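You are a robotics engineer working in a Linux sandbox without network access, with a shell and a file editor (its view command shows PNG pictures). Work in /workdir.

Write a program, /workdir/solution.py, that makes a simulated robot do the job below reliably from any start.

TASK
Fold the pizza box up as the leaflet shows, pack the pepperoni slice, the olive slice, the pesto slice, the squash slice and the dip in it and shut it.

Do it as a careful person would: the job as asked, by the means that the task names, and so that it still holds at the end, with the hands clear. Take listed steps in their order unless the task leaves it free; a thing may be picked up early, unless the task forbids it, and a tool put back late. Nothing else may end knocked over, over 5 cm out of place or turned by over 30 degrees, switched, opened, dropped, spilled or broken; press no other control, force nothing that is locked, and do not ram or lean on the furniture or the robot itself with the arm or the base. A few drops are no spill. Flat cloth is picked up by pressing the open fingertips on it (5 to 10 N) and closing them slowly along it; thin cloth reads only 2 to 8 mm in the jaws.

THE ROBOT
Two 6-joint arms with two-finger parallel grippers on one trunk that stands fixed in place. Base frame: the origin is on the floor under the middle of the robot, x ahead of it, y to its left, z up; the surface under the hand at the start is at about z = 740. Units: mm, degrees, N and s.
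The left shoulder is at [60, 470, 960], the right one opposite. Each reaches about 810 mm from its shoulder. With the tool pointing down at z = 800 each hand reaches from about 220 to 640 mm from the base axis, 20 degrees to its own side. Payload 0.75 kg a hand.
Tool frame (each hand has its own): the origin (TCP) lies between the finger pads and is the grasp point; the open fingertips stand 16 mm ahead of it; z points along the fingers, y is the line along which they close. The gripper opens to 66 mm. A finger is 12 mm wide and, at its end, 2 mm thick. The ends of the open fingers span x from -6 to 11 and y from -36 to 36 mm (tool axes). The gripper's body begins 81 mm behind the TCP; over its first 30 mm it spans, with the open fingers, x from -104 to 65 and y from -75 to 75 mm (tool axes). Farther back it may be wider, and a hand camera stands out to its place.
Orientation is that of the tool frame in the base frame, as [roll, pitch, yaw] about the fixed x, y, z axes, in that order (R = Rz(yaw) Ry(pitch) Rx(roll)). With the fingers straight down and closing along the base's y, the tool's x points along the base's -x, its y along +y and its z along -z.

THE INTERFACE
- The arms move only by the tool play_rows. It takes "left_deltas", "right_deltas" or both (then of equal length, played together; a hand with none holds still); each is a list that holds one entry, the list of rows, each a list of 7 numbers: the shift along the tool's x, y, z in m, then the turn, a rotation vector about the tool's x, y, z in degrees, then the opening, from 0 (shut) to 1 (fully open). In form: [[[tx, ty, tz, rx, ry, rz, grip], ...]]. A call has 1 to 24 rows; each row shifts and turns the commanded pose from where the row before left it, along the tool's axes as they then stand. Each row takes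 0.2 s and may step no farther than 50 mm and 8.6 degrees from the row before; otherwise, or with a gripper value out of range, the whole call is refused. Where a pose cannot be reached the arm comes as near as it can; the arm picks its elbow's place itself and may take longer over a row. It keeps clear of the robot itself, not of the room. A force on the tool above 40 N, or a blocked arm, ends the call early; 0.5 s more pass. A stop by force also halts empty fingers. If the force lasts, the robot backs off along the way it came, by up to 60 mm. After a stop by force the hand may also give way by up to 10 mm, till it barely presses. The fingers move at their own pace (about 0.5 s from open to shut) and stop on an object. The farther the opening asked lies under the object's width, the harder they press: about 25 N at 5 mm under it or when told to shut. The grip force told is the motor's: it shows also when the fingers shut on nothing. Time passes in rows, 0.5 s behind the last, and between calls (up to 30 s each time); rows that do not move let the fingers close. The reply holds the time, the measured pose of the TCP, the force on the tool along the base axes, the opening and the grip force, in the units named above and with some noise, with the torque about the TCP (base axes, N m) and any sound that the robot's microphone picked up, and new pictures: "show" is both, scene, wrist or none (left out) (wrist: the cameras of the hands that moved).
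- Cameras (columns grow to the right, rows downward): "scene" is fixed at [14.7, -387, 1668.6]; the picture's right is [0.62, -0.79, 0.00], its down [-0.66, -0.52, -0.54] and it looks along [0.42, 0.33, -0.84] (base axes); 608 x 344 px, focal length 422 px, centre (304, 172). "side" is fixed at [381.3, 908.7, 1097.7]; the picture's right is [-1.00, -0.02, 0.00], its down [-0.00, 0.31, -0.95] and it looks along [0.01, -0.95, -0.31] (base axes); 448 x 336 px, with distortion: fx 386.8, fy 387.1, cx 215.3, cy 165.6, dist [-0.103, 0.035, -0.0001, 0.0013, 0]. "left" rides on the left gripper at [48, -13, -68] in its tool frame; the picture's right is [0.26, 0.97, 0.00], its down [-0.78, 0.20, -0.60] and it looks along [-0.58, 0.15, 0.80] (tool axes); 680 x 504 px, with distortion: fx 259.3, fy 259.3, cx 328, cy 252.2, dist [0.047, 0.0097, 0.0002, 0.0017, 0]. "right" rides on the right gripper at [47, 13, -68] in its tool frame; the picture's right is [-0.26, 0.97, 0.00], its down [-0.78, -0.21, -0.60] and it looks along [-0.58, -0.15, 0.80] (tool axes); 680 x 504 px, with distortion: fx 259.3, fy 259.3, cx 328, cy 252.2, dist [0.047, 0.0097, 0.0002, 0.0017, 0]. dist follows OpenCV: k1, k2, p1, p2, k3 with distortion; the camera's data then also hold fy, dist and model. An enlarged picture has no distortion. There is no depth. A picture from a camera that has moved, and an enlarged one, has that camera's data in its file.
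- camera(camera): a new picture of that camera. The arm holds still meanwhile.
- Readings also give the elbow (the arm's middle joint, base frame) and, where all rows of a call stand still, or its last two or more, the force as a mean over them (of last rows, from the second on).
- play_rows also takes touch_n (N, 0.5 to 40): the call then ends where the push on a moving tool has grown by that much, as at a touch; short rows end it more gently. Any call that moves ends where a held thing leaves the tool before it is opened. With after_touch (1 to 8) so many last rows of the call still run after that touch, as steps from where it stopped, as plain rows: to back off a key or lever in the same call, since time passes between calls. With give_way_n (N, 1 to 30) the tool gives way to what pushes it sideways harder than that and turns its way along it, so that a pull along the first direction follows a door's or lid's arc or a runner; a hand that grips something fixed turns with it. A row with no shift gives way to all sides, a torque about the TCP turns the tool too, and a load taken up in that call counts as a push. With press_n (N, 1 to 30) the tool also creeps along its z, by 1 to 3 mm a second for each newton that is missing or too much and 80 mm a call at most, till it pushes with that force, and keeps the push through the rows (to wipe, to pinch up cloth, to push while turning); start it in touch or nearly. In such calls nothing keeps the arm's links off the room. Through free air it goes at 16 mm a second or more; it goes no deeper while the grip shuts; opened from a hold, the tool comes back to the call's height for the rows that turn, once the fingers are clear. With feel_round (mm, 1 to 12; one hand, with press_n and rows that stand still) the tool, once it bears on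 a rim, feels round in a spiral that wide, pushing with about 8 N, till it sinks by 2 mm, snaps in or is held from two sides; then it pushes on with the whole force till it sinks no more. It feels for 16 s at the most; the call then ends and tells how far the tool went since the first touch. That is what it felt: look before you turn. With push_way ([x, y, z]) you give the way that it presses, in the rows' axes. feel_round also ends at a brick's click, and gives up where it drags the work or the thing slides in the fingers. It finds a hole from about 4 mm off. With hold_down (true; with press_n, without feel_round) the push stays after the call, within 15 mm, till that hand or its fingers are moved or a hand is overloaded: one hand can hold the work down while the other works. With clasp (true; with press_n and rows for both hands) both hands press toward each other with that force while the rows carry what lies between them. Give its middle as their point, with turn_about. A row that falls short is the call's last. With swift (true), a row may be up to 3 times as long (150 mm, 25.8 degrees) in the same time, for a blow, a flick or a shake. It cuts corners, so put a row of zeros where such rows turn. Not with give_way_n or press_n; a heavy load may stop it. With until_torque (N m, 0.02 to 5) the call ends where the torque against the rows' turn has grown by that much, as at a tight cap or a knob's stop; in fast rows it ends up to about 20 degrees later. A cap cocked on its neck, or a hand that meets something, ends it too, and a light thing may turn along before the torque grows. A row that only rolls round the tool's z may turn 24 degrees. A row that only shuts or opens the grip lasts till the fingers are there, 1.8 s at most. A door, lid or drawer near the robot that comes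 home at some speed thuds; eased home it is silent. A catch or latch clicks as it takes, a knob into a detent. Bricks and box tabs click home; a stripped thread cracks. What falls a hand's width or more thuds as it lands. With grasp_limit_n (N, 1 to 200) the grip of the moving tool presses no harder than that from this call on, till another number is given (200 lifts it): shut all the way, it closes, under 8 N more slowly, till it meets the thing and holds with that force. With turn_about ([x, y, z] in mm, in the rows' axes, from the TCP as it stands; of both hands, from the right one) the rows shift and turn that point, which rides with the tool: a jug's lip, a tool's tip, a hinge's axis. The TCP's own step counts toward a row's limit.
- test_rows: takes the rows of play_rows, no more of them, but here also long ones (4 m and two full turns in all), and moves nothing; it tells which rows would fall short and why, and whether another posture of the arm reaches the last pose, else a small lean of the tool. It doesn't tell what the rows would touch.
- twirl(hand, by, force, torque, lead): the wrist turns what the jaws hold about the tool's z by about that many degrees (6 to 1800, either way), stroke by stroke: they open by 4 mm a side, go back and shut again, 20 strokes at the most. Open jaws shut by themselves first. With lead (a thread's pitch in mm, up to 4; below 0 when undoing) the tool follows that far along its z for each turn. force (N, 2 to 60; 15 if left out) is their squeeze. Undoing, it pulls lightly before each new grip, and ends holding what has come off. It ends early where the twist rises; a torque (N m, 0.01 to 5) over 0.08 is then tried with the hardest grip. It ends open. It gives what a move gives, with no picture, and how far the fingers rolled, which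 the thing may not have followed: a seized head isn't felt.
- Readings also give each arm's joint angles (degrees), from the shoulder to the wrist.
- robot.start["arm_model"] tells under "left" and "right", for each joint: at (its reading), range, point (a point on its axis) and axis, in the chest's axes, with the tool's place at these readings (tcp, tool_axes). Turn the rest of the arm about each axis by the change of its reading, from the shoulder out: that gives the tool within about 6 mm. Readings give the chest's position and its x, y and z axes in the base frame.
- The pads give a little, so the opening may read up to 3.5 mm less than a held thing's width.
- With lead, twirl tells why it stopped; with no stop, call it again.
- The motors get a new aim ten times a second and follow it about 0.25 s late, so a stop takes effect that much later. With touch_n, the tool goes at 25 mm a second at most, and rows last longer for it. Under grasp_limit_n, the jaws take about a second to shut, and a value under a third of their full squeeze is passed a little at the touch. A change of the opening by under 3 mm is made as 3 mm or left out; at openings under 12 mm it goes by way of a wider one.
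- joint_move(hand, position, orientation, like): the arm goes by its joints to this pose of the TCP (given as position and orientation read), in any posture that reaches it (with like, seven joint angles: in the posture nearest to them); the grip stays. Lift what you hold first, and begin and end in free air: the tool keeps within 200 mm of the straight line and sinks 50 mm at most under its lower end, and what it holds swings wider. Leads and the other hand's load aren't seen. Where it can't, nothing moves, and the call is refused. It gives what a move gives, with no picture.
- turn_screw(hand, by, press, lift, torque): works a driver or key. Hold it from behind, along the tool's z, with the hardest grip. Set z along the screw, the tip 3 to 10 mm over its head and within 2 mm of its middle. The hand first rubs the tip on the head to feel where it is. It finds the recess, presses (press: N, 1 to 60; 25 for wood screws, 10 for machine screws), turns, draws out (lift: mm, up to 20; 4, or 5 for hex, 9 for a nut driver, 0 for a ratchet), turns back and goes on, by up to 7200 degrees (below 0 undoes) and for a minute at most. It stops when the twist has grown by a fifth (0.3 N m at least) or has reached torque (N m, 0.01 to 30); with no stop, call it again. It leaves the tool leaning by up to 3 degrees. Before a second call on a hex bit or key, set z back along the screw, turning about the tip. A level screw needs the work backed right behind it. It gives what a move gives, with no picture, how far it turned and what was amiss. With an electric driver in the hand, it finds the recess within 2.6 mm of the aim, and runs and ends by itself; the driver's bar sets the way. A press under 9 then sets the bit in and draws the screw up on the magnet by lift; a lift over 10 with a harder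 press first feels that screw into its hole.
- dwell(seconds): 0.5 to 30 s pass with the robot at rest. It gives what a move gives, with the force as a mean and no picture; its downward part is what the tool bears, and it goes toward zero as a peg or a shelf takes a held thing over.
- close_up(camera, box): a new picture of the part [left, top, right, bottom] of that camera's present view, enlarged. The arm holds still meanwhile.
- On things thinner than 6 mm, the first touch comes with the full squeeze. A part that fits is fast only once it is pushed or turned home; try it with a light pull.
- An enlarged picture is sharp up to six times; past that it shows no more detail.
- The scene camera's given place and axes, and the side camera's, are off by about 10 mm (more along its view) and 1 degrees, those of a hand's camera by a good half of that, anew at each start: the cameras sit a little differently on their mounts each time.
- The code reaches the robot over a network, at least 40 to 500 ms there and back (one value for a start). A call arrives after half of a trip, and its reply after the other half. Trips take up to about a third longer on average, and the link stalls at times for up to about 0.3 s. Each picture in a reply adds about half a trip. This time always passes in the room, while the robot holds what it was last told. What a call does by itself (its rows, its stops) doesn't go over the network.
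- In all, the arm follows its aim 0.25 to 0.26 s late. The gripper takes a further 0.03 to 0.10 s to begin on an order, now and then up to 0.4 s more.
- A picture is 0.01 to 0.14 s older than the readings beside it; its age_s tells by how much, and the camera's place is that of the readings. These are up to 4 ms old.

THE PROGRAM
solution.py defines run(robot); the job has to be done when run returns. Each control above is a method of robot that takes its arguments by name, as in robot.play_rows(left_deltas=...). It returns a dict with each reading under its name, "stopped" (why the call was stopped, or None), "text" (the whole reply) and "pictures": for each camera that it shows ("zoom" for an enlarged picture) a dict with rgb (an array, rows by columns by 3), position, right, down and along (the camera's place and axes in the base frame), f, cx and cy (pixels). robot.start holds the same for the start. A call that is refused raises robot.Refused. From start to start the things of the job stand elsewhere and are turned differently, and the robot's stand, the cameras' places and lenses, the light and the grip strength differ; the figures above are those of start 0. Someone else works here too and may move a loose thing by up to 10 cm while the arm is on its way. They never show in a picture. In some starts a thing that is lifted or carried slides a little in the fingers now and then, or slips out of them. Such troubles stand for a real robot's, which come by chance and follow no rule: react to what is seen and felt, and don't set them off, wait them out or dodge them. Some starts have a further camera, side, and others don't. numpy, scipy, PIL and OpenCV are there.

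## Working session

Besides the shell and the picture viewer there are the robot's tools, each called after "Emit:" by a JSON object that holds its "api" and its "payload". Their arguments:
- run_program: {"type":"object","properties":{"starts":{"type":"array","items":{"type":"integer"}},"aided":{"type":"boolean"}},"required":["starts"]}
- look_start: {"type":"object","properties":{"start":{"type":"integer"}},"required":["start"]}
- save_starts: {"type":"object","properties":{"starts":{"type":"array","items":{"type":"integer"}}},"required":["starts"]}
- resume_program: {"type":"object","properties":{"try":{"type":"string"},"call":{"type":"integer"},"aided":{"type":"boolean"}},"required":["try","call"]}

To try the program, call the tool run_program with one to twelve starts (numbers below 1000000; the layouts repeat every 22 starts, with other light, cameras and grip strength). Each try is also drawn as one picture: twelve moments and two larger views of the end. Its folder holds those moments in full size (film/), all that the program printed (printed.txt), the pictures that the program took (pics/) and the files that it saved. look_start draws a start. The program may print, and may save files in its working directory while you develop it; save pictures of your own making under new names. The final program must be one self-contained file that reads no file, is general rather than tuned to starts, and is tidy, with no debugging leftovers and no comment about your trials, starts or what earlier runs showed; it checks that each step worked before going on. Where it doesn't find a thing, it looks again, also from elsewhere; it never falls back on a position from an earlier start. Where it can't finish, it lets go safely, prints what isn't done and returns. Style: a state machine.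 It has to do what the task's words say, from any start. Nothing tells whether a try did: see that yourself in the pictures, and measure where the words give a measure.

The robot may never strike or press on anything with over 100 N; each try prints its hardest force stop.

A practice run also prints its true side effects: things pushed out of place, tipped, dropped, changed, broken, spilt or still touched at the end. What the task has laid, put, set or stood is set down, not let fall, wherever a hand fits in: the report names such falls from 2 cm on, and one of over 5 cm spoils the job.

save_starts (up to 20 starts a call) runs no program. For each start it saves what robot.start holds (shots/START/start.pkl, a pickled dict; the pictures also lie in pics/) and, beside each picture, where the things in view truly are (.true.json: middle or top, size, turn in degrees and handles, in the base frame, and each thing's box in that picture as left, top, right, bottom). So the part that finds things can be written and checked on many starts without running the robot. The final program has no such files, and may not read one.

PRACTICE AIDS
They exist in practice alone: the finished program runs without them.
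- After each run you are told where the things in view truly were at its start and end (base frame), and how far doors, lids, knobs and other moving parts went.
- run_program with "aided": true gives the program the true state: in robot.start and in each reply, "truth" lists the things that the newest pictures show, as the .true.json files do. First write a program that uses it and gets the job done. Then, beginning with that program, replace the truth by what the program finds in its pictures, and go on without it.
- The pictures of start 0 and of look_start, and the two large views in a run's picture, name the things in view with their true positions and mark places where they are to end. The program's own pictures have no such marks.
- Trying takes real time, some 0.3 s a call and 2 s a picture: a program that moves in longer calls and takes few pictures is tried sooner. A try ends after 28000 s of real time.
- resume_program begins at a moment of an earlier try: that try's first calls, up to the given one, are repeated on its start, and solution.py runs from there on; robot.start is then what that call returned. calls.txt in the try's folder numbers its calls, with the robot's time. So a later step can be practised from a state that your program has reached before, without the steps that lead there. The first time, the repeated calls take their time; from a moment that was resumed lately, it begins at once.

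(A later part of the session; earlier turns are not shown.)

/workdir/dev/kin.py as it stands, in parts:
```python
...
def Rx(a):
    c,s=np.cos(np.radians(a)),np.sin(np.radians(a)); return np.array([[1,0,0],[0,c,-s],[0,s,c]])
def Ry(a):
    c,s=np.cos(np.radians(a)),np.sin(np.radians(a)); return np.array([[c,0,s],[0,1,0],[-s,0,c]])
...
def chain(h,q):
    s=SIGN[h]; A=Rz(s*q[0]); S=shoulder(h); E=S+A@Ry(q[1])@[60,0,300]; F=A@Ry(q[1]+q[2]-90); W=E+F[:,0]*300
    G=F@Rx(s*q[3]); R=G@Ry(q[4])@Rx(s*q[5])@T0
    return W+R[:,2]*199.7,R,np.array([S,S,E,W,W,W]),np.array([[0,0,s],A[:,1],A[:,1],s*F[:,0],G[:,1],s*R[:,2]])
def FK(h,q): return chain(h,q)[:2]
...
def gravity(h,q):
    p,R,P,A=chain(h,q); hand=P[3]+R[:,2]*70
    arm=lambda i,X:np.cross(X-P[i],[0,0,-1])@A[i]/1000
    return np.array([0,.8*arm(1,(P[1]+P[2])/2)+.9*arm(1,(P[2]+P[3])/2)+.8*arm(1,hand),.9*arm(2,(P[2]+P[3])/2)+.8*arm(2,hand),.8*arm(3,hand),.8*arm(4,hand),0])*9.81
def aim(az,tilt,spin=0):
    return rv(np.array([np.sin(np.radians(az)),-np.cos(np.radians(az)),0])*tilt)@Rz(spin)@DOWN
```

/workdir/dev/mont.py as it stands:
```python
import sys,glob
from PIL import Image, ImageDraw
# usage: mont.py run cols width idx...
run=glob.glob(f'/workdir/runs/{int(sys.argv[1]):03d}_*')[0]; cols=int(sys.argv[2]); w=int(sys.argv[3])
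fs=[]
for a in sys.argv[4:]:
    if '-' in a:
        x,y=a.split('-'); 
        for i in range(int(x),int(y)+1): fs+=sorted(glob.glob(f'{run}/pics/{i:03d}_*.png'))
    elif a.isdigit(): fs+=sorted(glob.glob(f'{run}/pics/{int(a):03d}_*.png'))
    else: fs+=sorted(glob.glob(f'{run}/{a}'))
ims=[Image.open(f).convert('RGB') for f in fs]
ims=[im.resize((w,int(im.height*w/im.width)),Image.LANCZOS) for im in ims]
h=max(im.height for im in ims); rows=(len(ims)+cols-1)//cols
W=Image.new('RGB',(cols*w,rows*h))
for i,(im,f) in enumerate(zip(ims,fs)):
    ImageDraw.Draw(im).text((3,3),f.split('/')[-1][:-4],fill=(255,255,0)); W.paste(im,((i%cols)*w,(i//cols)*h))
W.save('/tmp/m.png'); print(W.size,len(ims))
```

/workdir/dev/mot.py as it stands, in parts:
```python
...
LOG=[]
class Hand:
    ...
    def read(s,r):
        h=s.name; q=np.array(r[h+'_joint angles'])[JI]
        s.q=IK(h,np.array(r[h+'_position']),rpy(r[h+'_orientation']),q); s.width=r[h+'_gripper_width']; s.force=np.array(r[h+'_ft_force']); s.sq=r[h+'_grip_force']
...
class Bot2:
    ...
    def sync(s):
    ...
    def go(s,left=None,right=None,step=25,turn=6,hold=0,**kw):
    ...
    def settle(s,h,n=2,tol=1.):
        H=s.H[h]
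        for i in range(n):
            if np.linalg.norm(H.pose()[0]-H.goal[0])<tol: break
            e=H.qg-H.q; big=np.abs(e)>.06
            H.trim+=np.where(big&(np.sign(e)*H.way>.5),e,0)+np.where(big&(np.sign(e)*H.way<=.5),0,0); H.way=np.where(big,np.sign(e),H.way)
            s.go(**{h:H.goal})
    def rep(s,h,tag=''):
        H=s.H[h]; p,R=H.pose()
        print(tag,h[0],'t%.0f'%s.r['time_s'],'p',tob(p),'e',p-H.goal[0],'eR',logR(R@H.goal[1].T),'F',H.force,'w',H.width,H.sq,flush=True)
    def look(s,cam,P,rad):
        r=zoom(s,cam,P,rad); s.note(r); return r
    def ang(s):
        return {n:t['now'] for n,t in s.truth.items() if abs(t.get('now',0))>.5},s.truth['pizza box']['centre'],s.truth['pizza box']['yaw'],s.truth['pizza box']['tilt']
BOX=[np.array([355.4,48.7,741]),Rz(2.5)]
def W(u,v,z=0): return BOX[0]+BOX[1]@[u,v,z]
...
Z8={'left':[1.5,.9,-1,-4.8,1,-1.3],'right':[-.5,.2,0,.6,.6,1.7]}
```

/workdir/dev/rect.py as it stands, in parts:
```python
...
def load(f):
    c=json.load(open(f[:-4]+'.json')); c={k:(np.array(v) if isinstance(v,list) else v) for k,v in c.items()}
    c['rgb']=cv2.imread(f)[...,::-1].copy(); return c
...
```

```bash
cd /workdir/dev; cat > an5.py <<'E'
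exec(open('lib0.py').read()); exec(open('kin.py').read())
np.set_printoptions(precision=2)
import glob,sys
X=[];Y=[];G=[]
for a in sys.argv[1:]:
  for f in sorted(glob.glob(f'../runs/{int(a):03d}*/LOG.pkl')):
    for h,qg,qc,q,way,F,T,t in pickle.load(open(f,'rb')):
        p,R,P,A=chain(h,q); tau=np.array([np.cross(A[i],p-P[i])@F/1000+A[i]@T for i in range(6)])
        X.append(q-qc);Y.append(tau);G.append(gravity(h,q))
X=np.array(X);Y=np.array(Y);G=np.array(G)
for i in range(6):
    A=np.stack([X[:,i],np.ones(len(X))],1); k=np.linalg.lstsq(A,Y[:,i],rcond=None)[0]; print(i,k,np.std(A@k-Y[:,i]),np.std(Y[:,i]))
print(np.hstack([X[:,:],Y[:,:]])[:14])
E
python3 an5.py 9
```

```text
0 [1.18 0.03] 0.44142582981128037 0.5263124151521033
1 [ 1.07 -1.25] 2.539899679934607 2.704009556961544
2 [ 4.22 -1.58] 1.9415256330733672 3.642969640057476
3 [ 0.11 -0.13] 0.14770753721132063 0.1512181333909215
4 [-0.87 -0.25] 2.4648792532841517 2.522700202468618
5 [0.05 0.02] 0.04460948941966341 0.04885439317062119
[[-0.07  0.33  0.34  0.42 -0.48 -0.11 -0.13  0.2  -3.91 -0.02 -2.39 -0.03]
 [-0.04 -1.1   1.87  0.7  -1.07 -0.4   0.55  1.48  4.53 -0.17  2.93  0.  ]
 [-0.17 -0.49  0.53  0.65 -0.14 -0.43  0.05  1.1   3.38 -0.13  2.34 -0.  ]
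 [-0.16  1.01 -0.3   0.62  0.28 -0.4  -0.82 -1.1  -4.53 -0.17 -3.19 -0.05]
 [-0.03 -1.13 -0.02  0.6   0.54 -0.18 -0.47 -4.23 -0.85 -0.15  1.21  0.07]
 [-0.28 -1.02 -0.15  0.55 -0.06 -0.44 -0.29 -4.48 -1.56  0.05  0.61 -0.07]
 [-0.16  0.38 -0.44  0.85  0.22 -0.82 -0.47 -2.52 -5.36  0.14 -3.11 -0.06]
 [-0.38  0.54 -0.66  1.43  0.47 -1.37 -0.55 -2.58 -5.01  0.06 -2.65 -0.03]
 [-0.26  0.43 -0.44  1.19  0.29 -0.91 -0.5  -2.11 -4.58 -0.18 -2.33 -0.01]
 [-0.2   1.09  0.76  0.48 -0.39 -0.23  0.32  3.68  1.64  0.07 -0.31 -0.05]
 [ 0.14 -1.01  1.16  0.25 -0.59  0.    0.9   1.18  4.31 -0.03  2.95 -0.05]
 [ 0.11  0.69 -0.08  0.56  0.12 -0.17 -0.17 -0.41 -3.94  0.1  -2.97  0.01]
 [ 0.09  0.95 -0.04  0.71  0.01 -0.36 -0.36  0.05 -3.71  0.13 -3.15  0.  ]
 [ 0.08 -1.33  0.04  0.55  0.89  0.06  0.21 -5.21  0.15  0.06  2.4   0.13]]
```

```bash
cd /workdir/dev; cat > e3.py <<'E'
def run(robot):
    b=Bot2(robot,Z8); L=b.H['left']
    b.go(left=(W(-60,120,150),aim(0,0,-90),66))
    for dz,gend in ((-8,54),(-14,54),(-14,51)):
        B=BOX[1]; R0=B@aim(0,0,-90); Q=lambda a:B@Ry(-a)@B.T
        b.go(left=(W(111,70,25),Q(-3)@R0,66)); b.settle('left')
        b.go(left=(W(111,70,-4),Q(-3)@R0,66),step=8,grasp_limit_n=15); b.rep('left')
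        for a,g in((-3,62.5),(-2,62.5),(-1,59),(0,59),(0,gend)):
            b.go(left=(W(144-g/2,70,dz if a>-3 else -4),Q(a)@R0,g)); print(a,g,L.width,L.sq,b.ang(),L.force)
        b.look('side',W(140,70,5),20)
        for a in (2,5,10,20,30,45,55):
            piv=W(144-gend,70,dz)
            b.go(left=(piv+Q(a)@B@[gend/2,0,0],Q(a)@R0,gend-(3.2 if a>25 else 0)),turn=3); print(a,L.width,L.sq,b.ang())
            if a in(5,30): b.look('side',W(130,70,20),30)
            if a>5 and abs(b.truth['right side']['now'])<1: break
        b.go(left=(*L.goal,66),hold=2)
        b.go(left=(L.goal[0]+[0,0,60],L.goal[1],66))
        b.look('side',W(114,70,20),50); print(b.ang()); b.sync()
        if b.truth['right side']['now']>5: break
    pickle.dump(LOG,open('LOG.pkl','wb'))
E
cat lib0.py kin.py mot.py e3.py > ../solution.py
```

```text
(no output)
```

Emit:
{"api": "run_program", "payload": {"starts": [8], "aided": true}}

```text
start 8: the program ran to its end; ended at 66 s after 52 calls; force stops 0; side effects: none; picture: runs/010_start8/film.png
truly, at the start (base frame, mm): pizza box middle [355.0, 49.0, 741.0], turned 3.0 degrees; pepperoni slice middle [326.0, -290.0, 759.0], turned -89.0 degrees; pizza box inside top [355.0, 50.0, 742.0], turned 3.0 degrees; olive slice middle [332.0, -380.0, 759.0], turned -88.0 degrees; pesto slice middle [434.0, -284.0, 759.0], turned -84.0 degrees; squash slice middle [440.0, -374.0, 759.0], turned -88.0 degrees; dip middle [539.0, -323.0, 760.0], turned -87.0 degrees; pizza box left front ear middle [245.0, -78.0, 741.0], turned to -0.0 degrees (shut 90.0, open 0.0); pizza box front wall middle [361.0, -72.0, 741.0], turned to -0.0 degrees (shut 90.0, open 0.0); pizza box left side middle [239.0, 44.0, 741.0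], turned to 0.0 degrees (shut 90.0, open 0.0); pizza box wall top middle [362.0, -100.0, 741.0], turned to -0.0 degrees (shut 90.0, open 0.0); pizza box inner wall middle [363.0, -128.0, 741.0], turned to -0.0 degrees (shut 90.0, open 0.0); pizza box right front ear middle [477.0, -68.0, 741.0], turned to -0.0 degrees (shut 90.0, open 0.0); pizza box right side middle [472.0, 54.0, 741.0], turned to 0.0 degrees (shut 90.0, open 0.0); pizza box left back ear middle [234.0, 164.0, 741.0], turned to 0.0 degrees (shut 90.0, open 0.0); pizza box back wall middle [350.0, 170.0, 741.0], turned to -0.0 degrees (shut 90.0, open 0.0)
truly, at the end (base frame, mm): pizza box middle [365.0, 43.0, 741.0], turned 2.0 degrees; pepperoni slice middle [326.0, -290.0, 759.0], turned -89.0 degrees; pizza box inside top [365.0, 44.0, 743.0], turned 2.0 degrees; olive slice middle [332.0, -380.0, 759.0], turned -88.0 degrees; pesto slice middle [434.0, -284.0, 759.0], turned -84.0 degrees; squash slice middle [440.0, -374.0, 759.0], turned -88.0 degrees; dip middle [539.0, -323.0, 760.0], turned -87.0 degrees; pizza box right back ear middle [478.0, 167.0, 741.0], turned to 0.1 degrees (shut 90.0, open 0.0); pizza box right side middle [482.0, 47.0, 741.0], turned to 0.0 degrees (shut 90.0, open 0.0); pizza box back wall middle [361.0, 164.0, 741.0], turned to -0.0 degrees (shut 90.0, open 0.0); pizza box right lid wing middle [465.0, 287.0, 741.0], turned to 0.0 degrees (shut 90.0, open 0.0); pizza box right front ear middle [486.0, -75.0, 741.0], turned to 0.0 degrees (shut 90.0, open 0.0); pizza box lid middle [357.0, 280.0, 741.0], turned to 0.0 degrees (shut 90.0, open 0.0); pizza box front wall middle [369.0, -78.0, 741.0], turned to 0.0 degrees (shut 90.0, open 0.0); pizza box left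 back ear middle [245.0, 159.0, 741.0], turned to 0.0 degrees (shut 90.0, open 0.0); pizza box left side middle [249.0, 39.0, 741.0], turned to 0.0 degrees (shut 90.0, open 0.0)
truly, parts that move: pizza box left front ear turns from 90 (shut) to 0 (open) degrees: -0 at the start, -0 to -0 on the way, -0 at the end; pizza box front wall turns from 90 (shut) to 0 (open) degrees: -0 at the start, -0 to 0.1 on the way, 0 at the end; pizza box left side turns from 90 (shut) to 0 (open) degrees: 0 at the start, 0 to 0 on the way, 0 at the end; pizza box wall top turns from 90 (shut) to 0 (open) degrees: -0 at the start, -0 to -0 on the way, -0 at the end; pizza box inner wall turns from 90 (shut) to 0 (open) degrees: -0 at the start, -0 to -0 on the way, -0 at the end; pizza box right front ear turns from 90 (shut) to 0 (open) degrees: -0 at the start, -0 to -0 on the way, 0 at the end; pizza box right side turns from 90 (shut) to 0 (open) degrees: 0 at the start, 0 to 0 on the way, 0 at the end; pizza box left back ear turns from 90 (shut) to 0 (open) degrees: 0 at the start, 0 to 0 on the way, 0 at the end
 l t10 p [110.2  69.4  -1.1] e [-0.8 -0.7  2.9] eR [-0.   0.5  0.8] F [-9.4  8.1 10.2] w 65.5 0.1
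-3 62.5 62.1 0.0 ({}, [355.0, 49.0, 741.0], 3.0, 0) [-12.3   9.5   4.6]
-2 62.5 62.7 1.2 ({}, [355.0, 49.0, 741.0], 3.0, 0) [ 6.9 -4.9  9.8]
-1 59 59.2 1.3 ({}, [357.0, 48.0, 741.0], 2.0, 0) [ 9.8 -8.3  3.6]
0 59 59.2 1.4 ({}, [358.0, 48.0, 741.0], 2.0, 0) [ 9.6 -8.1  4.2]
0 54 54.4 0.3 ({}, [360.0, 47.0, 741.0], 2.0, 0) [-13.4   9.3   6.3]
2 54.2 0.2 ({}, [360.0, 47.0, 741.0], 2.0, 0)
5 54.2 0.6 ({}, [360.0, 47.0, 741.0], 2.0, 0)
10 54.2 0.5 ({}, [361.0, 47.0, 741.0], 2.0, 0)
({}, [358.0, 48.0, 741.0], 2.0, 0)
 l t31 p [108.3  67.7  -1.1] e [-2.6 -2.4  2.9] eR [-0.1  0.6 -0.3] F [-12.1  10.2  10.9] w 65.3 0.0
-3 62.5 61.9 0.0 ({}, [357.0, 48.0, 741.0], 2.0, 0) [-14.8  11.9   5.5]
-2 62.5 63.1 1.9 ({}, [357.0, 48.0, 741.0], 2.0, 0) [ 4.2 -3.6 20.6]
-1 59 59.8 3.0 ({}, [359.0, 47.0, 741.0], 2.0, 0) [ 5.6 -3.5 13.4]
0 59 59.7 2.5 ({}, [360.0, 47.0, 741.0], 2.0, 0) [ 6.8 -5.5 10.3]
0 54 55.3 2.7 ({}, [362.0, 46.0, 741.0], 2.0, 0) [-13.9  10.2  12.6]
2 55.3 1.9 ({}, [363.0, 45.0, 741.0], 2.0, 0)
5 55.3 1.6 ({}, [364.0, 45.0, 741.0], 2.0, 0)
10 55.1 1.6 ({}, [364.0, 45.0, 741.0], 2.0, 0)
({}, [361.0, 46.0, 741.0], 2.0, 0)
 l t51 p [109.   73.2  -1. ] e [-2.1  3.2  3. ] eR [0.7 0.4 0.1] F [-18.9  14.1  14.5] w 64.4 0.1
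-3 62.5 62.1 0.1 ({}, [361.0, 46.0, 741.0], 2.0, 0) [-5.9  5.   6.4]
-2 62.5 63.4 4.0 ({}, [361.0, 46.0, 741.0], 2.0, 0) [ 2.   0.3 22.3]
-1 59 60.2 2.4 ({}, [363.0, 45.0, 741.0], 2.0, 0) [ 5.7 -3.6 13.6]
0 59 60.0 2.0 ({}, [364.0, 44.0, 741.0], 2.0, 0) [ 6.7 -4.2 10.6]
0 51 51.7 3.0 ({}, [367.0, 42.0, 741.0], 2.0, 0) [-12.5   8.9  19.5]
2 51.3 1.4 ({}, [368.0, 42.0, 741.0], 2.0, 0)
5 51.2 1.2 ({}, [369.0, 42.0, 741.0], 2.0, 0)
10 51.0 1.1 ({}, [369.0, 41.0, 741.0], 2.0, 0)
({}, [365.0, 43.0, 741.0], 2.0, 0)
```

```bash
cd /workdir/dev; cat > e4.py <<'E'
def run(robot):
    b=Bot2(robot,Z8); L=b.H['left']; Rh=b.H['right']; B=BOX[1]
    RH=aim(70,40,70)
    b.go(left=(W(40,170,150),aim(0,0,-90),66),right=(W(0,-100,100),RH,66))
    R1=B@Ry(15)@aim(0,0,-90)
    R1=B@Rx(-12)@Ry(15)@aim(0,0,-90)
    fo=lambda u,v,z,R=R1,g=66:(W(u,v,z)-R[:,1]*g/2,R,g)
    print(R1[:,1])
    b.go(left=fo(149,70,25),right=(W(-10,30,25),RH,0)); b.settle('left'); b.settle('right'); b.rep('left'); b.rep('right')
    b.go(left=fo(149,70,-4),right=(W(-10,30,-14),RH,0),step=8); b.rep('left'); b.rep('right')
    b.go(left=fo(133,70,-4),step=4); b.rep('left'); print(b.ang())
    b.look('side',W(90,70,40),80)
    for a in (3,10,20,35,50):
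        r=42; b.go(left=fo(91.3+r*np.cos(np.radians(a)),70,r*np.sin(np.radians(a))),step=4); b.rep('left',a); print(b.ang())
        if a in (10,50): b.look('side',W(110,70,20),50)
    for u in (105,90,75,60):
        b.go(left=fo(u,70,30),step=5); b.rep('left',u); print(b.ang())
    b.look('side',W(110,70,20),50)
    b.go(left=fo(130,70,30)); print(b.ang())
    b.go(left=fo(130,70,80)); print(b.ang())
    robot.dwell(seconds=10)
    b.look('side',W(114,70,20),80); print(b.ang())
    pickle.dump(LOG,open('LOG.pkl','wb'))
E
cat lib0.py kin.py mot.py e4.py > ../solution.py
```

```text
(no output)
```

Emit:
{"api": "run_program", "payload": {"starts": [8], "aided": true}}

```text
start 8: the program ran to its end; ended at 44 s after 25 calls; force stops 0; side effects: pizza is still touched; picture: runs/011_start8/film.png
truly, at the start (base frame, mm): pizza box middle [355.0, 49.0, 741.0], turned 3.0 degrees; pepperoni slice middle [326.0, -290.0, 759.0], turned -89.0 degrees; pizza box inside top [355.0, 50.0, 742.0], turned 3.0 degrees; olive slice middle [332.0, -380.0, 759.0], turned -88.0 degrees; pesto slice middle [434.0, -284.0, 759.0], turned -84.0 degrees; squash slice middle [440.0, -374.0, 759.0], turned -88.0 degrees; dip middle [539.0, -323.0, 760.0], turned -87.0 degrees; pizza box left front ear middle [245.0, -78.0, 741.0], turned to -0.0 degrees (shut 90.0, open 0.0); pizza box front wall middle [361.0, -72.0, 741.0], turned to -0.0 degrees (shut 90.0, open 0.0); pizza box left side middle [239.0, 44.0, 741.0], turned to 0.0 degrees (shut 90.0, open 0.0); pizza box wall top middle [362.0, -100.0, 741.0], turned to -0.0 degrees (shut 90.0, open 0.0); pizza box inner wall middle [363.0, -128.0, 741.0], turned to -0.0 degrees (shut 90.0, open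 0.0); pizza box right front ear middle [477.0, -68.0, 741.0], turned to -0.0 degrees (shut 90.0, open 0.0); pizza box right side middle [472.0, 54.0, 741.0], turned to 0.0 degrees (shut 90.0, open 0.0); pizza box left back ear middle [234.0, 164.0, 741.0], turned to 0.0 degrees (shut 90.0, open 0.0); pizza box back wall middle [350.0, 170.0, 741.0], turned to -0.0 degrees (shut 90.0, open 0.0)
truly, at the end (base frame, mm): pizza box middle [360.0, 61.0, 741.0], turned 4.0 degrees; pepperoni slice middle [326.0, -290.0, 759.0], turned -89.0 degrees; pizza box inside top [360.0, 62.0, 742.0], turned 4.0 degrees; olive slice middle [332.0, -380.0, 759.0], turned -88.0 degrees; pesto slice middle [434.0, -284.0, 759.0], turned -84.0 degrees; squash slice middle [440.0, -374.0, 759.0], turned -88.0 degrees; dip middle [539.0, -323.0, 760.0], turned -87.0 degrees; pizza box back wall middle [352.0, 182.0, 741.0], turned to 0.0 degrees (shut 90.0, open 0.0); pizza box left side middle [243.0, 53.0, 741.0], turned to 0.0 degrees (shut 90.0, open 0.0); pizza box right back ear middle [468.0, 189.0, 742.0], turned to 0.0 degrees (shut 90.0, open 0.0); pizza box right side middle [476.0, 69.0, 742.0], turned to 0.9 degrees (shut 90.0, open 0.0); pizza box front wall middle [368.0, -60.0, 741.0], turned to 0.0 degrees (shut 90.0, open 0.0); pizza box left back ear middle [236.0, 174.0, 741.0], turned to 0.0 degrees (shut 90.0, open 0.0); pizza box wall top middle [369.0, -88.0, 741.0], turned to -0.0 degrees (shut 90.0, open 0.0); pizza box left front ear middle [252.0, -68.0, 741.0], turned to 0.0 degrees (shut 90.0, open 0.0); pizza box right front ear middle [484.0, -53.0, 742.0], turned to 0.0 degrees (shut 90.0, open 0.0)
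truly, parts that move: pizza box left front ear turns from 90 (shut) to 0 (open) degrees: -0 at the start, -0 to -0 on the way, 0 at the end; pizza box front wall turns from 90 (shut) to 0 (open) degrees: -0 at the start, -0 to -0 on the way, 0 at the end; pizza box left side turns from 90 (shut) to 0 (open) degrees: 0 at the start, 0 to 0 on the way, 0 at the end; pizza box wall top turns from 90 (shut) to 0 (open) degrees: -0 at the start, -0 to -0 on the way, -0 at the end; pizza box inner wall turns from 90 (shut) to 0 (open) degrees: -0 at the start, -0 to -0 on the way, -0 at the end; pizza box right front ear turns from 90 (shut) to 0 (open) degrees: -0 at the start, -0 to -0 on the way, 0 at the end; pizza box right side turns from 90 (shut) to 0 (open) degrees: 0 at the start, 0 to 1.1 on the way, 0.9 at the end; pizza box left back ear turns from 90 (shut) to 0 (open) degrees: 0 at the start, 0 to 0 on the way, 0 at the end
[ 1.  -0.  -0.3]
 l t11 p [114.4  71.7  32.5] e [-2.7 -0.2 -0.9] eR [-0.1  0.6 -0.3] F [15.6 -9.6 -4.8] w 66.0 0.0
 r t11 p [-10.8  28.   21.3] e [-0.7 -2.  -3.7] eR [-0.3  0.2  0.1] F [ 7.2 10.1 -9.3] w 0.0 21.7
 l t13 p [116.5  71.6   7.3] e [-0.6 -0.2  2.9] eR [-0.2  0.2  0.2] F [-15.3  11.   14. ] w 64.8 0.0
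 r t13 p [-2.9 37.9  4.7] e [ 6.8  8.2 18.7] eR [ 1.7 -1.5 -0.1] F [ -6.5 -10.4  19. ] w 0.0 22.1
 l t15 p [113.7  73.5   7.1] e [12.5  2.2  2.7] eR [-1.1 -1.4  0.6] F [ 21.1 -10.8  -3.1] w 66.0 0.3
({}, [361.0, 59.0, 741.0], 3.0, 0)
3 l t16 p [112.4  77.9   8.7] e [10.7  6.6 -1.9] eR [-0.5 -1.   0.8] F [16.2 -7.3 -7.6] w 66.0 0.0
({'right side': 1.1}, [360.0, 60.0, 741.0], 3.0, 0)
10 l t18 p [98.4 70.9 11.1] e [-2.3 -0.9 -4.6] eR [ 0.4  0.3 -0.3] F [14.1 -9.7 -7.8] w 66.0 0.0
({'right side': 0.9}, [359.0, 60.0, 741.0], 4.0, 0)
20 l t19 p [96.4 71.7 17.4] e [-2.5 -0.2 -5.3] eR [ 0.3  0.4 -0. ] F [ 17.  -10.8  -7.3] w 66.0 0.0
({'right side': 0.9}, [359.0, 60.0, 741.0], 4.0, 0)
35 l t21 p [93.9 72.7 27.6] e [ 0.   0.9 -4.8] eR [0.2 0.3 0.2] F [ 16.1 -10.4  -6.8] w 66.0 0.1
({'right side': 0.9}, [359.0, 60.0, 741.0], 4.0, 0)
50 l t23 p [86.2 72.  36.5] e [-0.3  0.2 -4.1] eR [0.1 0.4 0.4] F [ 16.3 -10.   -5.6] w 66.0 0.0
({'right side': 0.9}, [359.0, 60.0, 741.0], 4.0, 0)
105 l t25 p [74.4 71.2 35.4] e [ 1.3 -0.6 -3. ] eR [-0.   0.3  0.5] F [ 16.1 -10.1  -5.8] w 66.0 0.1
({'right side': 0.9}, [359.0, 61.0, 741.0], 4.0, 0)
90 l t26 p [59.2 70.7 35.8] e [ 1.1 -1.  -2.6] eR [-0.1  0.1  0.6] F [13.9 -9.3 -5.8] w 66.0 0.1
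({'right side': 0.9}, [359.0, 61.0, 741.0], 4.0, 0)
75 l t28 p [43.8 70.6 36.3] e [ 0.7 -1.2 -2.1] eR [-0.2 -0.1  0.5] F [12.6 -9.  -6.3] w 66.0 0.0
({'right side': 0.9}, [359.0, 61.0, 741.0], 4.0, 0)
60 l t29 p [29.8 70.6 36.1] e [ 1.7 -1.1 -2.3] eR [-0.2 -0.2  0.5] F [13.2 -8.6 -5.8] w 66.0 0.0
({'right side': 0.9}, [359.0, 61.0, 741.0], 4.0, 0)
({'right side': 0.9}, [359.0, 61.0, 741.0], 4.0, 0)
({'right side': 0.9}, [359.0, 61.0, 741.0], 4.0, 0)
({'right side': 0.9}, [360.0, 61.0, 741.0], 4.0, 0)
```

```bash
cd /workdir; python3 dev/mont.py 11 3 448 1-30 | cat
```

```text
(1344, 666) 4
```

View /tmp/m.png

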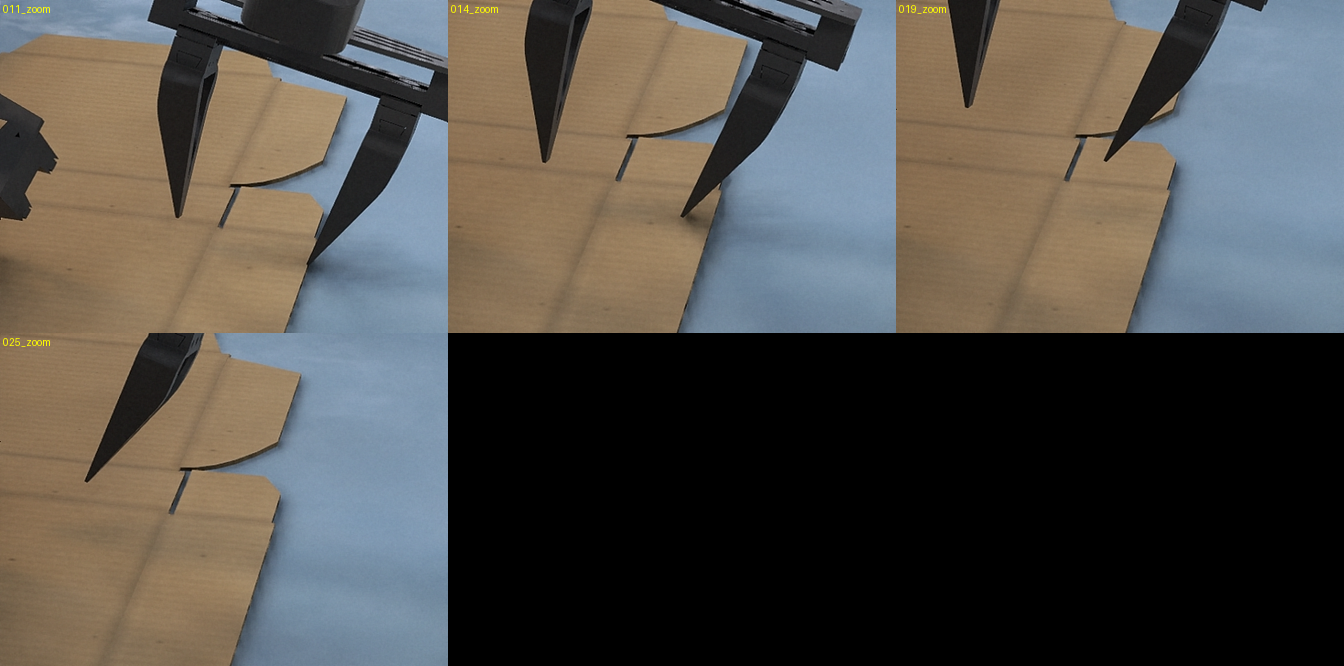

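```bash
cd /workdir/dev; cat > e3.py <<'E'
def run(robot):
    b=Bot2(robot,Z8); L=b.H['left']
    b.go(left=(W(-60,120,150),aim(0,0,-90),66))
    for pre,gend,top in ((3,51,25),(3,53,25),(4,51,25)):
        B=BOX[1]; R0=B@aim(0,0,-90); Q=lambda a:B@Ry(-a)@B.T
        b.go(left=(W(112,70,25),Q(-pre)@R0,66)); b.settle('left')
        b.go(left=(W(112,70,-6),Q(-pre)@R0,66),step=8,grasp_limit_n=8); b.rep('left')
        b.go(left=(W(114,70,-6),Q(-pre)@R0,gend),hold=2); print(L.width,L.sq,b.ang(),L.force)
        piv=W(87,70,-6)
        b.go(left=[(piv+Q(a)@B@[27,0,0],Q(a)@R0,gend) for a in(3,11,18,top)],turn=8.2); print(L.width,L.sq,b.ang())
        b.look('side',W(130,70,20),30)
        b.go(left=(L.goal[0]+Q(top)@B@[5,0,0],L.goal[1],66),hold=2); print(b.ang())
        b.go(left=(L.goal[0]+[0,0,60],L.goal[1],66)); print(b.ang()); b.sync()
        if b.truth['right side']['now']>5: break
    if b.truth['right side']['now']>5:
        R1=B@Ry(15)@aim(0,0,-90); RH=aim(70,25,70)
        fo=lambda u,v,z,R=R1,g=66:(W(u,v,z)-R[:,1]*g/2,R,g)
        b.go(left=fo(155,70,60),right=(W(0,-100,100),RH,66))
        b.go(left=fo(155,70,20),right=(W(-20,-20,25),RH,0))
        b.go(left=fo(150,70,0),right=(W(-22,-24,-4),RH,0),step=8); b.sync()
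        for u,z in ((130,3),(120,10),(110,20),(100,25),(90,28),(80,28),(70,26),(60,20)):
            b.go(left=fo(u,70,z),step=8); a=b.ang()[0]; F=L.force
            if u in(130,90,60): b.look('side',W(110,70,20),50)
            b.go(left=fo(150,70,z),step=20); print(u,a,F,'->',b.ang(),L.force)
        robot.dwell(seconds=20); b.look('side',W(110,70,20),80); print(b.ang())
    pickle.dump(LOG,open('LOG.pkl','wb'))
E
cat lib0.py kin.py mot.py e3.py > ../solution.py
```

```text
(no output)
```

Emit:
{"api": "run_program", "payload": {"starts": [8], "aided": true}}

```text
start 8: the program ran to its end; ended at 40 s after 27 calls; force stops 0; side effects: none; picture: runs/012_start8/film.png
truly, at the start (base frame, mm): pizza box middle [355.0, 49.0, 741.0], turned 3.0 degrees; pepperoni slice middle [326.0, -290.0, 759.0], turned -89.0 degrees; pizza box inside top [355.0, 50.0, 742.0], turned 3.0 degrees; olive slice middle [332.0, -380.0, 759.0], turned -88.0 degrees; pesto slice middle [434.0, -284.0, 759.0], turned -84.0 degrees; squash slice middle [440.0, -374.0, 759.0], turned -88.0 degrees; dip middle [539.0, -323.0, 760.0], turned -87.0 degrees; pizza box left front ear middle [245.0, -78.0, 741.0], turned to -0.0 degrees (shut 90.0, open 0.0); pizza box front wall middle [361.0, -72.0, 741.0], turned to -0.0 degrees (shut 90.0, open 0.0); pizza box left side middle [239.0, 44.0, 741.0], turned to 0.0 degrees (shut 90.0, open 0.0); pizza box wall top middle [362.0, -100.0, 741.0], turned to -0.0 degrees (shut 90.0, open 0.0); pizza box inner wall middle [363.0, -128.0, 741.0], turned to -0.0 degrees (shut 90.0, open 0.0); pizza box right front ear middle [477.0, -68.0, 741.0], turned to -0.0 degrees (shut 90.0, open 0.0); pizza box right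 side middle [472.0, 54.0, 741.0], turned to 0.0 degrees (shut 90.0, open 0.0); pizza box left back ear middle [234.0, 164.0, 741.0], turned to 0.0 degrees (shut 90.0, open 0.0); pizza box back wall middle [350.0, 170.0, 741.0], turned to -0.0 degrees (shut 90.0, open 0.0)
truly, at the end (base frame, mm): pizza box middle [346.0, 48.0, 741.0], turned 3.0 degrees; pepperoni slice middle [326.0, -290.0, 759.0], turned -89.0 degrees; pizza box inside top [346.0, 49.0, 742.0], turned 3.0 degrees; olive slice middle [332.0, -380.0, 759.0], turned -88.0 degrees; pesto slice middle [434.0, -284.0, 759.0], turned -84.0 degrees; squash slice middle [440.0, -374.0, 759.0], turned -88.0 degrees; dip middle [539.0, -323.0, 760.0], turned -87.0 degrees; pizza box right back ear middle [457.0, 173.0, 741.0], turned to 0.0 degrees (shut 90.0, open 0.0); pizza box right side middle [463.0, 53.0, 741.0], turned to 0.0 degrees (shut 90.0, open 0.0); pizza box back wall middle [341.0, 169.0, 741.0], turned to -0.0 degrees (shut 90.0, open 0.0); pizza box right lid wing middle [443.0, 293.0, 741.0], turned to 0.0 degrees (shut 90.0, open 0.0); pizza box right front ear middle [468.0, -69.0, 741.0], turned to 0.0 degrees (shut 90.0, open 0.0); pizza box lid middle [336.0, 285.0, 741.0], turned to 0.0 degrees (shut 90.0, open 0.0); pizza box front wall middle [352.0, -73.0, 741.0], turned to 0.0 degrees (shut 90.0, open 0.0); pizza box left back ear middle [225.0, 163.0, 741.0], turned to 0.0 degrees (shut 90.0, open 0.0); pizza box left side middle [230.0, 42.0, 741.0], turned to -0.0 degrees (shut 90.0, open 0.0)
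truly, parts that move: pizza box left front ear turns from 90 (shut) to 0 (open) degrees: -0 at the start, -0 to -0 on the way, -0 at the end; pizza box front wall turns from 90 (shut) to 0 (open) degrees: -0 at the start, -0 to -0 on the way, 0 at the end; pizza box left side turns from 90 (shut) to 0 (open) degrees: 0 at the start, 0 to 0 on the way, -0 at the end; pizza box wall top turns from 90 (shut) to 0 (open) degrees: -0 at the start, -0 to -0 on the way, -0 at the end; pizza box inner wall turns from 90 (shut) to 0 (open) degrees: -0 at the start, -0 to -0 on the way, -0 at the end; pizza box right front ear turns from 90 (shut) to 0 (open) degrees: -0 at the start, -0 to -0 on the way, 0 at the end; pizza box right side turns from 90 (shut) to 0 (open) degrees: 0 at the start, 0 to 0.1 on the way, 0 at the end; pizza box left back ear turns from 90 (shut) to 0 (open) degrees: 0 at the start, 0 to 0 on the way, 0 at the end
 l t10 p [110.3  69.2  -1. ] e [-1.7 -0.8  5. ] eR [0.3 0.7 0.6] F [-13.8  12.1  14.4] w 64.8 0.1
50.8 0.1 ({}, [355.0, 49.0, 741.0], 3.0, 0) [-8.2  7.6  6.1]
50.7 0.0 ({}, [356.0, 48.0, 741.0], 3.0, 0)
({}, [352.0, 48.0, 741.0], 2.0, 0)
({}, [352.0, 48.0, 741.0], 2.0, 0)
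 l t22 p [111.7  69.7  -1.3] e [-0.3 -0.3  4.7] eR [-0.2  0.   0.5] F [-9.5  6.3 10.4] w 65.3 0.0
55.1 0.0 ({}, [352.0, 48.0, 741.0], 2.0, 0) [-10.8   9.    4.2]
51.9 0.1 ({}, [352.0, 48.0, 741.0], 2.0, 0)
({}, [350.0, 48.0, 741.0], 2.0, 0)
({}, [350.0, 48.0, 741.0], 2.0, 0)
 l t34 p [115.2  68.1  -1.1] e [ 3.2 -1.8  4.9] eR [ 0.2 -0.7  0.6] F [-8.1  8.2 10.5] w 65.5 0.3
53.4 0.8 ({}, [350.0, 48.0, 741.0], 2.0, 0) [-10.2   8.9   7.3]
50.0 0.0 ({}, [350.0, 48.0, 741.0], 2.0, 0)
({}, [347.0, 48.0, 741.0], 3.0, 0)
({}, [346.0, 48.0, 741.0], 3.0, 0)
```

```bash
cd /workdir/dev; cat > an5.py <<'E'
exec(open('lib0.py').read()); exec(open('kin.py').read())
np.set_printoptions(precision=2)
import glob,sys
D=[]
for a in sys.argv[1:]:
  for f in sorted(glob.glob(f'../runs/{int(a):03d}*/LOG.pkl')): D+=[d for d in pickle.load(open(f,'rb')) if d[0]=='left']
for mode in ('3d','wrist','6d'):
    X=[];Y=[]
    for h,qg,qc,q,way,F,T,t in D:
        p,R,P,A=chain(h,q); Jv=np.cross(A,p-P)/1000
        if mode=='3d': C=np.linalg.pinv(Jv)
        elif mode=='wrist': C=np.linalg.pinv(np.cross(A,P[3]-P)/1000)
        else: C=np.linalg.inv(np.hstack([Jv,A]))[:3]
        X.append(np.hstack([C*(q-qc),C,C*gravity(h,q)]));Y.append(F)
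    X=np.vstack(X);Y=np.concatenate(Y); k=np.linalg.lstsq(X,Y,rcond=None)[0]; print(mode,k.reshape(3,6),np.std(X@k-Y),np.std(Y))
E
python3 an5.py 9 10 11 12
```

```text
3d [[ 1.75  3.22  9.24  4.56  5.66 -0.  ]
 [-1.59  2.91  8.15  2.06  4.01 -0.  ]
 [-0.   -0.25 -4.24  9.73 10.78  0.  ]] 4.05184905570029 8.994673478705073
wrist [[ 0.96  2.91  1.41  0.    0.    0.  ]
 [ 0.    5.96 -3.7   0.    0.    0.  ]
 [ 0.   -0.82  0.83  0.    0.    0.  ]] 4.022723107426824 8.994673478705073
6d [[  1.41   3.04   1.05   2.73   0.52  -0.85]
 [ -4.54   5.55  -9.08   1.01   0.34   4.14]
 [ -0.    -0.7    2.69 -14.82  12.02   0.  ]] 3.845851210932472 8.994673478705073
```

```bash
cd /workdir/dev; cat > an6.py <<'E'
exec(open('lib0.py').read()); exec(open('kin.py').read())
np.set_printoptions(precision=2)
import glob,sys
for a in sys.argv[1:]:
  for f in sorted(glob.glob(f'../runs/{int(a):03d}*/LOG.pkl')):
    for h,qg,qc,q,way,F,T,t in pickle.load(open(f,'rb')):
        p,R,P,A=chain(h,q); p0,R0=FK(h,qg); Jv=np.cross(A,p+16*R[:,2]-P)/1000
        if p[2]-p0[2]>8: print(a,h[0],'e',p-p0,'q-qc',q-qc,'way',way[:5],'Jz',Jv[:5,2],'F',F)
E
python3 an6.py 7 8 2>/dev/null; python3 an6.py 10 11 | cut -c1-200 | awk 'NR%3==1 || /11 r/'
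```

```text
10 l e [ 3.3  -5.05  8.1 ] q-qc [ 0.01  0.17 -0.42  1.29  0.31 -0.92] way [ 1. -1.  1. -1. -1.] Jz [-0.   -0.54 -0.27  0.01 -0.01] F [ 10.1 -10.8   2.3]
10 l e [ 5.62 -4.54  9.61] q-qc [-0.17 -0.05 -0.27  1.13 -0.1  -0.76] way [ 1. -1.  1. -1. -1.] Jz [-0.   -0.54 -0.29 -0.01 -0.03] F [ 5.3 -5.3  1.2]
10 l e [ 1.42 -7.2  13.88] q-qc [ 0.15 -0.44 -0.57  0.97  0.97 -0.94] way [ 1. -1.  1. -1. -1.] Jz [-0.   -0.54 -0.27  0.01 -0.01] F [ 6.8 -5.5 10.3]
10 l e [ 1.53 -9.82 13.98] q-qc [ 0.18 -0.13 -1.22  1.56  1.35 -1.29] way [ 1. -1.  1. -1. -1.] Jz [-0.   -0.55 -0.28  0.   -0.02] F [ 6.  -5.6  9.7]
10 l e [ 3.55  0.37 12.35] q-qc [-0.39 -1.54 -1.28  1.26  1.82 -1.15] way [ 0.05  1.    1.   -1.   -1.  ] Jz [-0.   -0.54 -0.27  0.02  0.  ] F [ 2.   0.3 22.3]
10 l e [-0.46 -4.54 13.42] q-qc [ 0.36 -1.73 -0.13  1.09  0.92 -0.51] way [-0.13  1.   -1.   -1.    1.  ] Jz [-0.   -0.55 -0.27  0.01 -0.  ] F [-12.5   8.9  19.5]
10 l e [ 0.82 -5.54 14.15] q-qc [ 0.14 -0.62 -0.51  1.36  0.54 -1.08] way [ 1. -1.  1. -1. -1.] Jz [-0.   -0.55 -0.29 -0.01 -0.03] F [ 5.5 -5.  10.3]
11 r e [ 6.33  7.82 18.43] q-qc [-0.17 -1.12 -0.43 -2.26  0.28  1.36] way [ 1.  1. -1.  1. -1.] Jz [ 0.   -0.63 -0.36  0.01 -0.08] F [ -6.5 -10.4  19. ]
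```

```bash
cd /workdir; ls; ls dev runs
```

```text
dev
pics
runs
shots
solution.py
start0
summ.py
dev:
an2.py
an3.py
an4.py
an5.py
an6.py
e1.py
e2.py
e3.py
e4.py
kin.py
lib0.py
mont.py
mot.py
rect.py
top.py
vis0.py

runs:
003_start0
004_start0
005_start6
005_start8
006_start8
007_start8
008_start8
009_start8
010_start8
011_start8
012_start8
```

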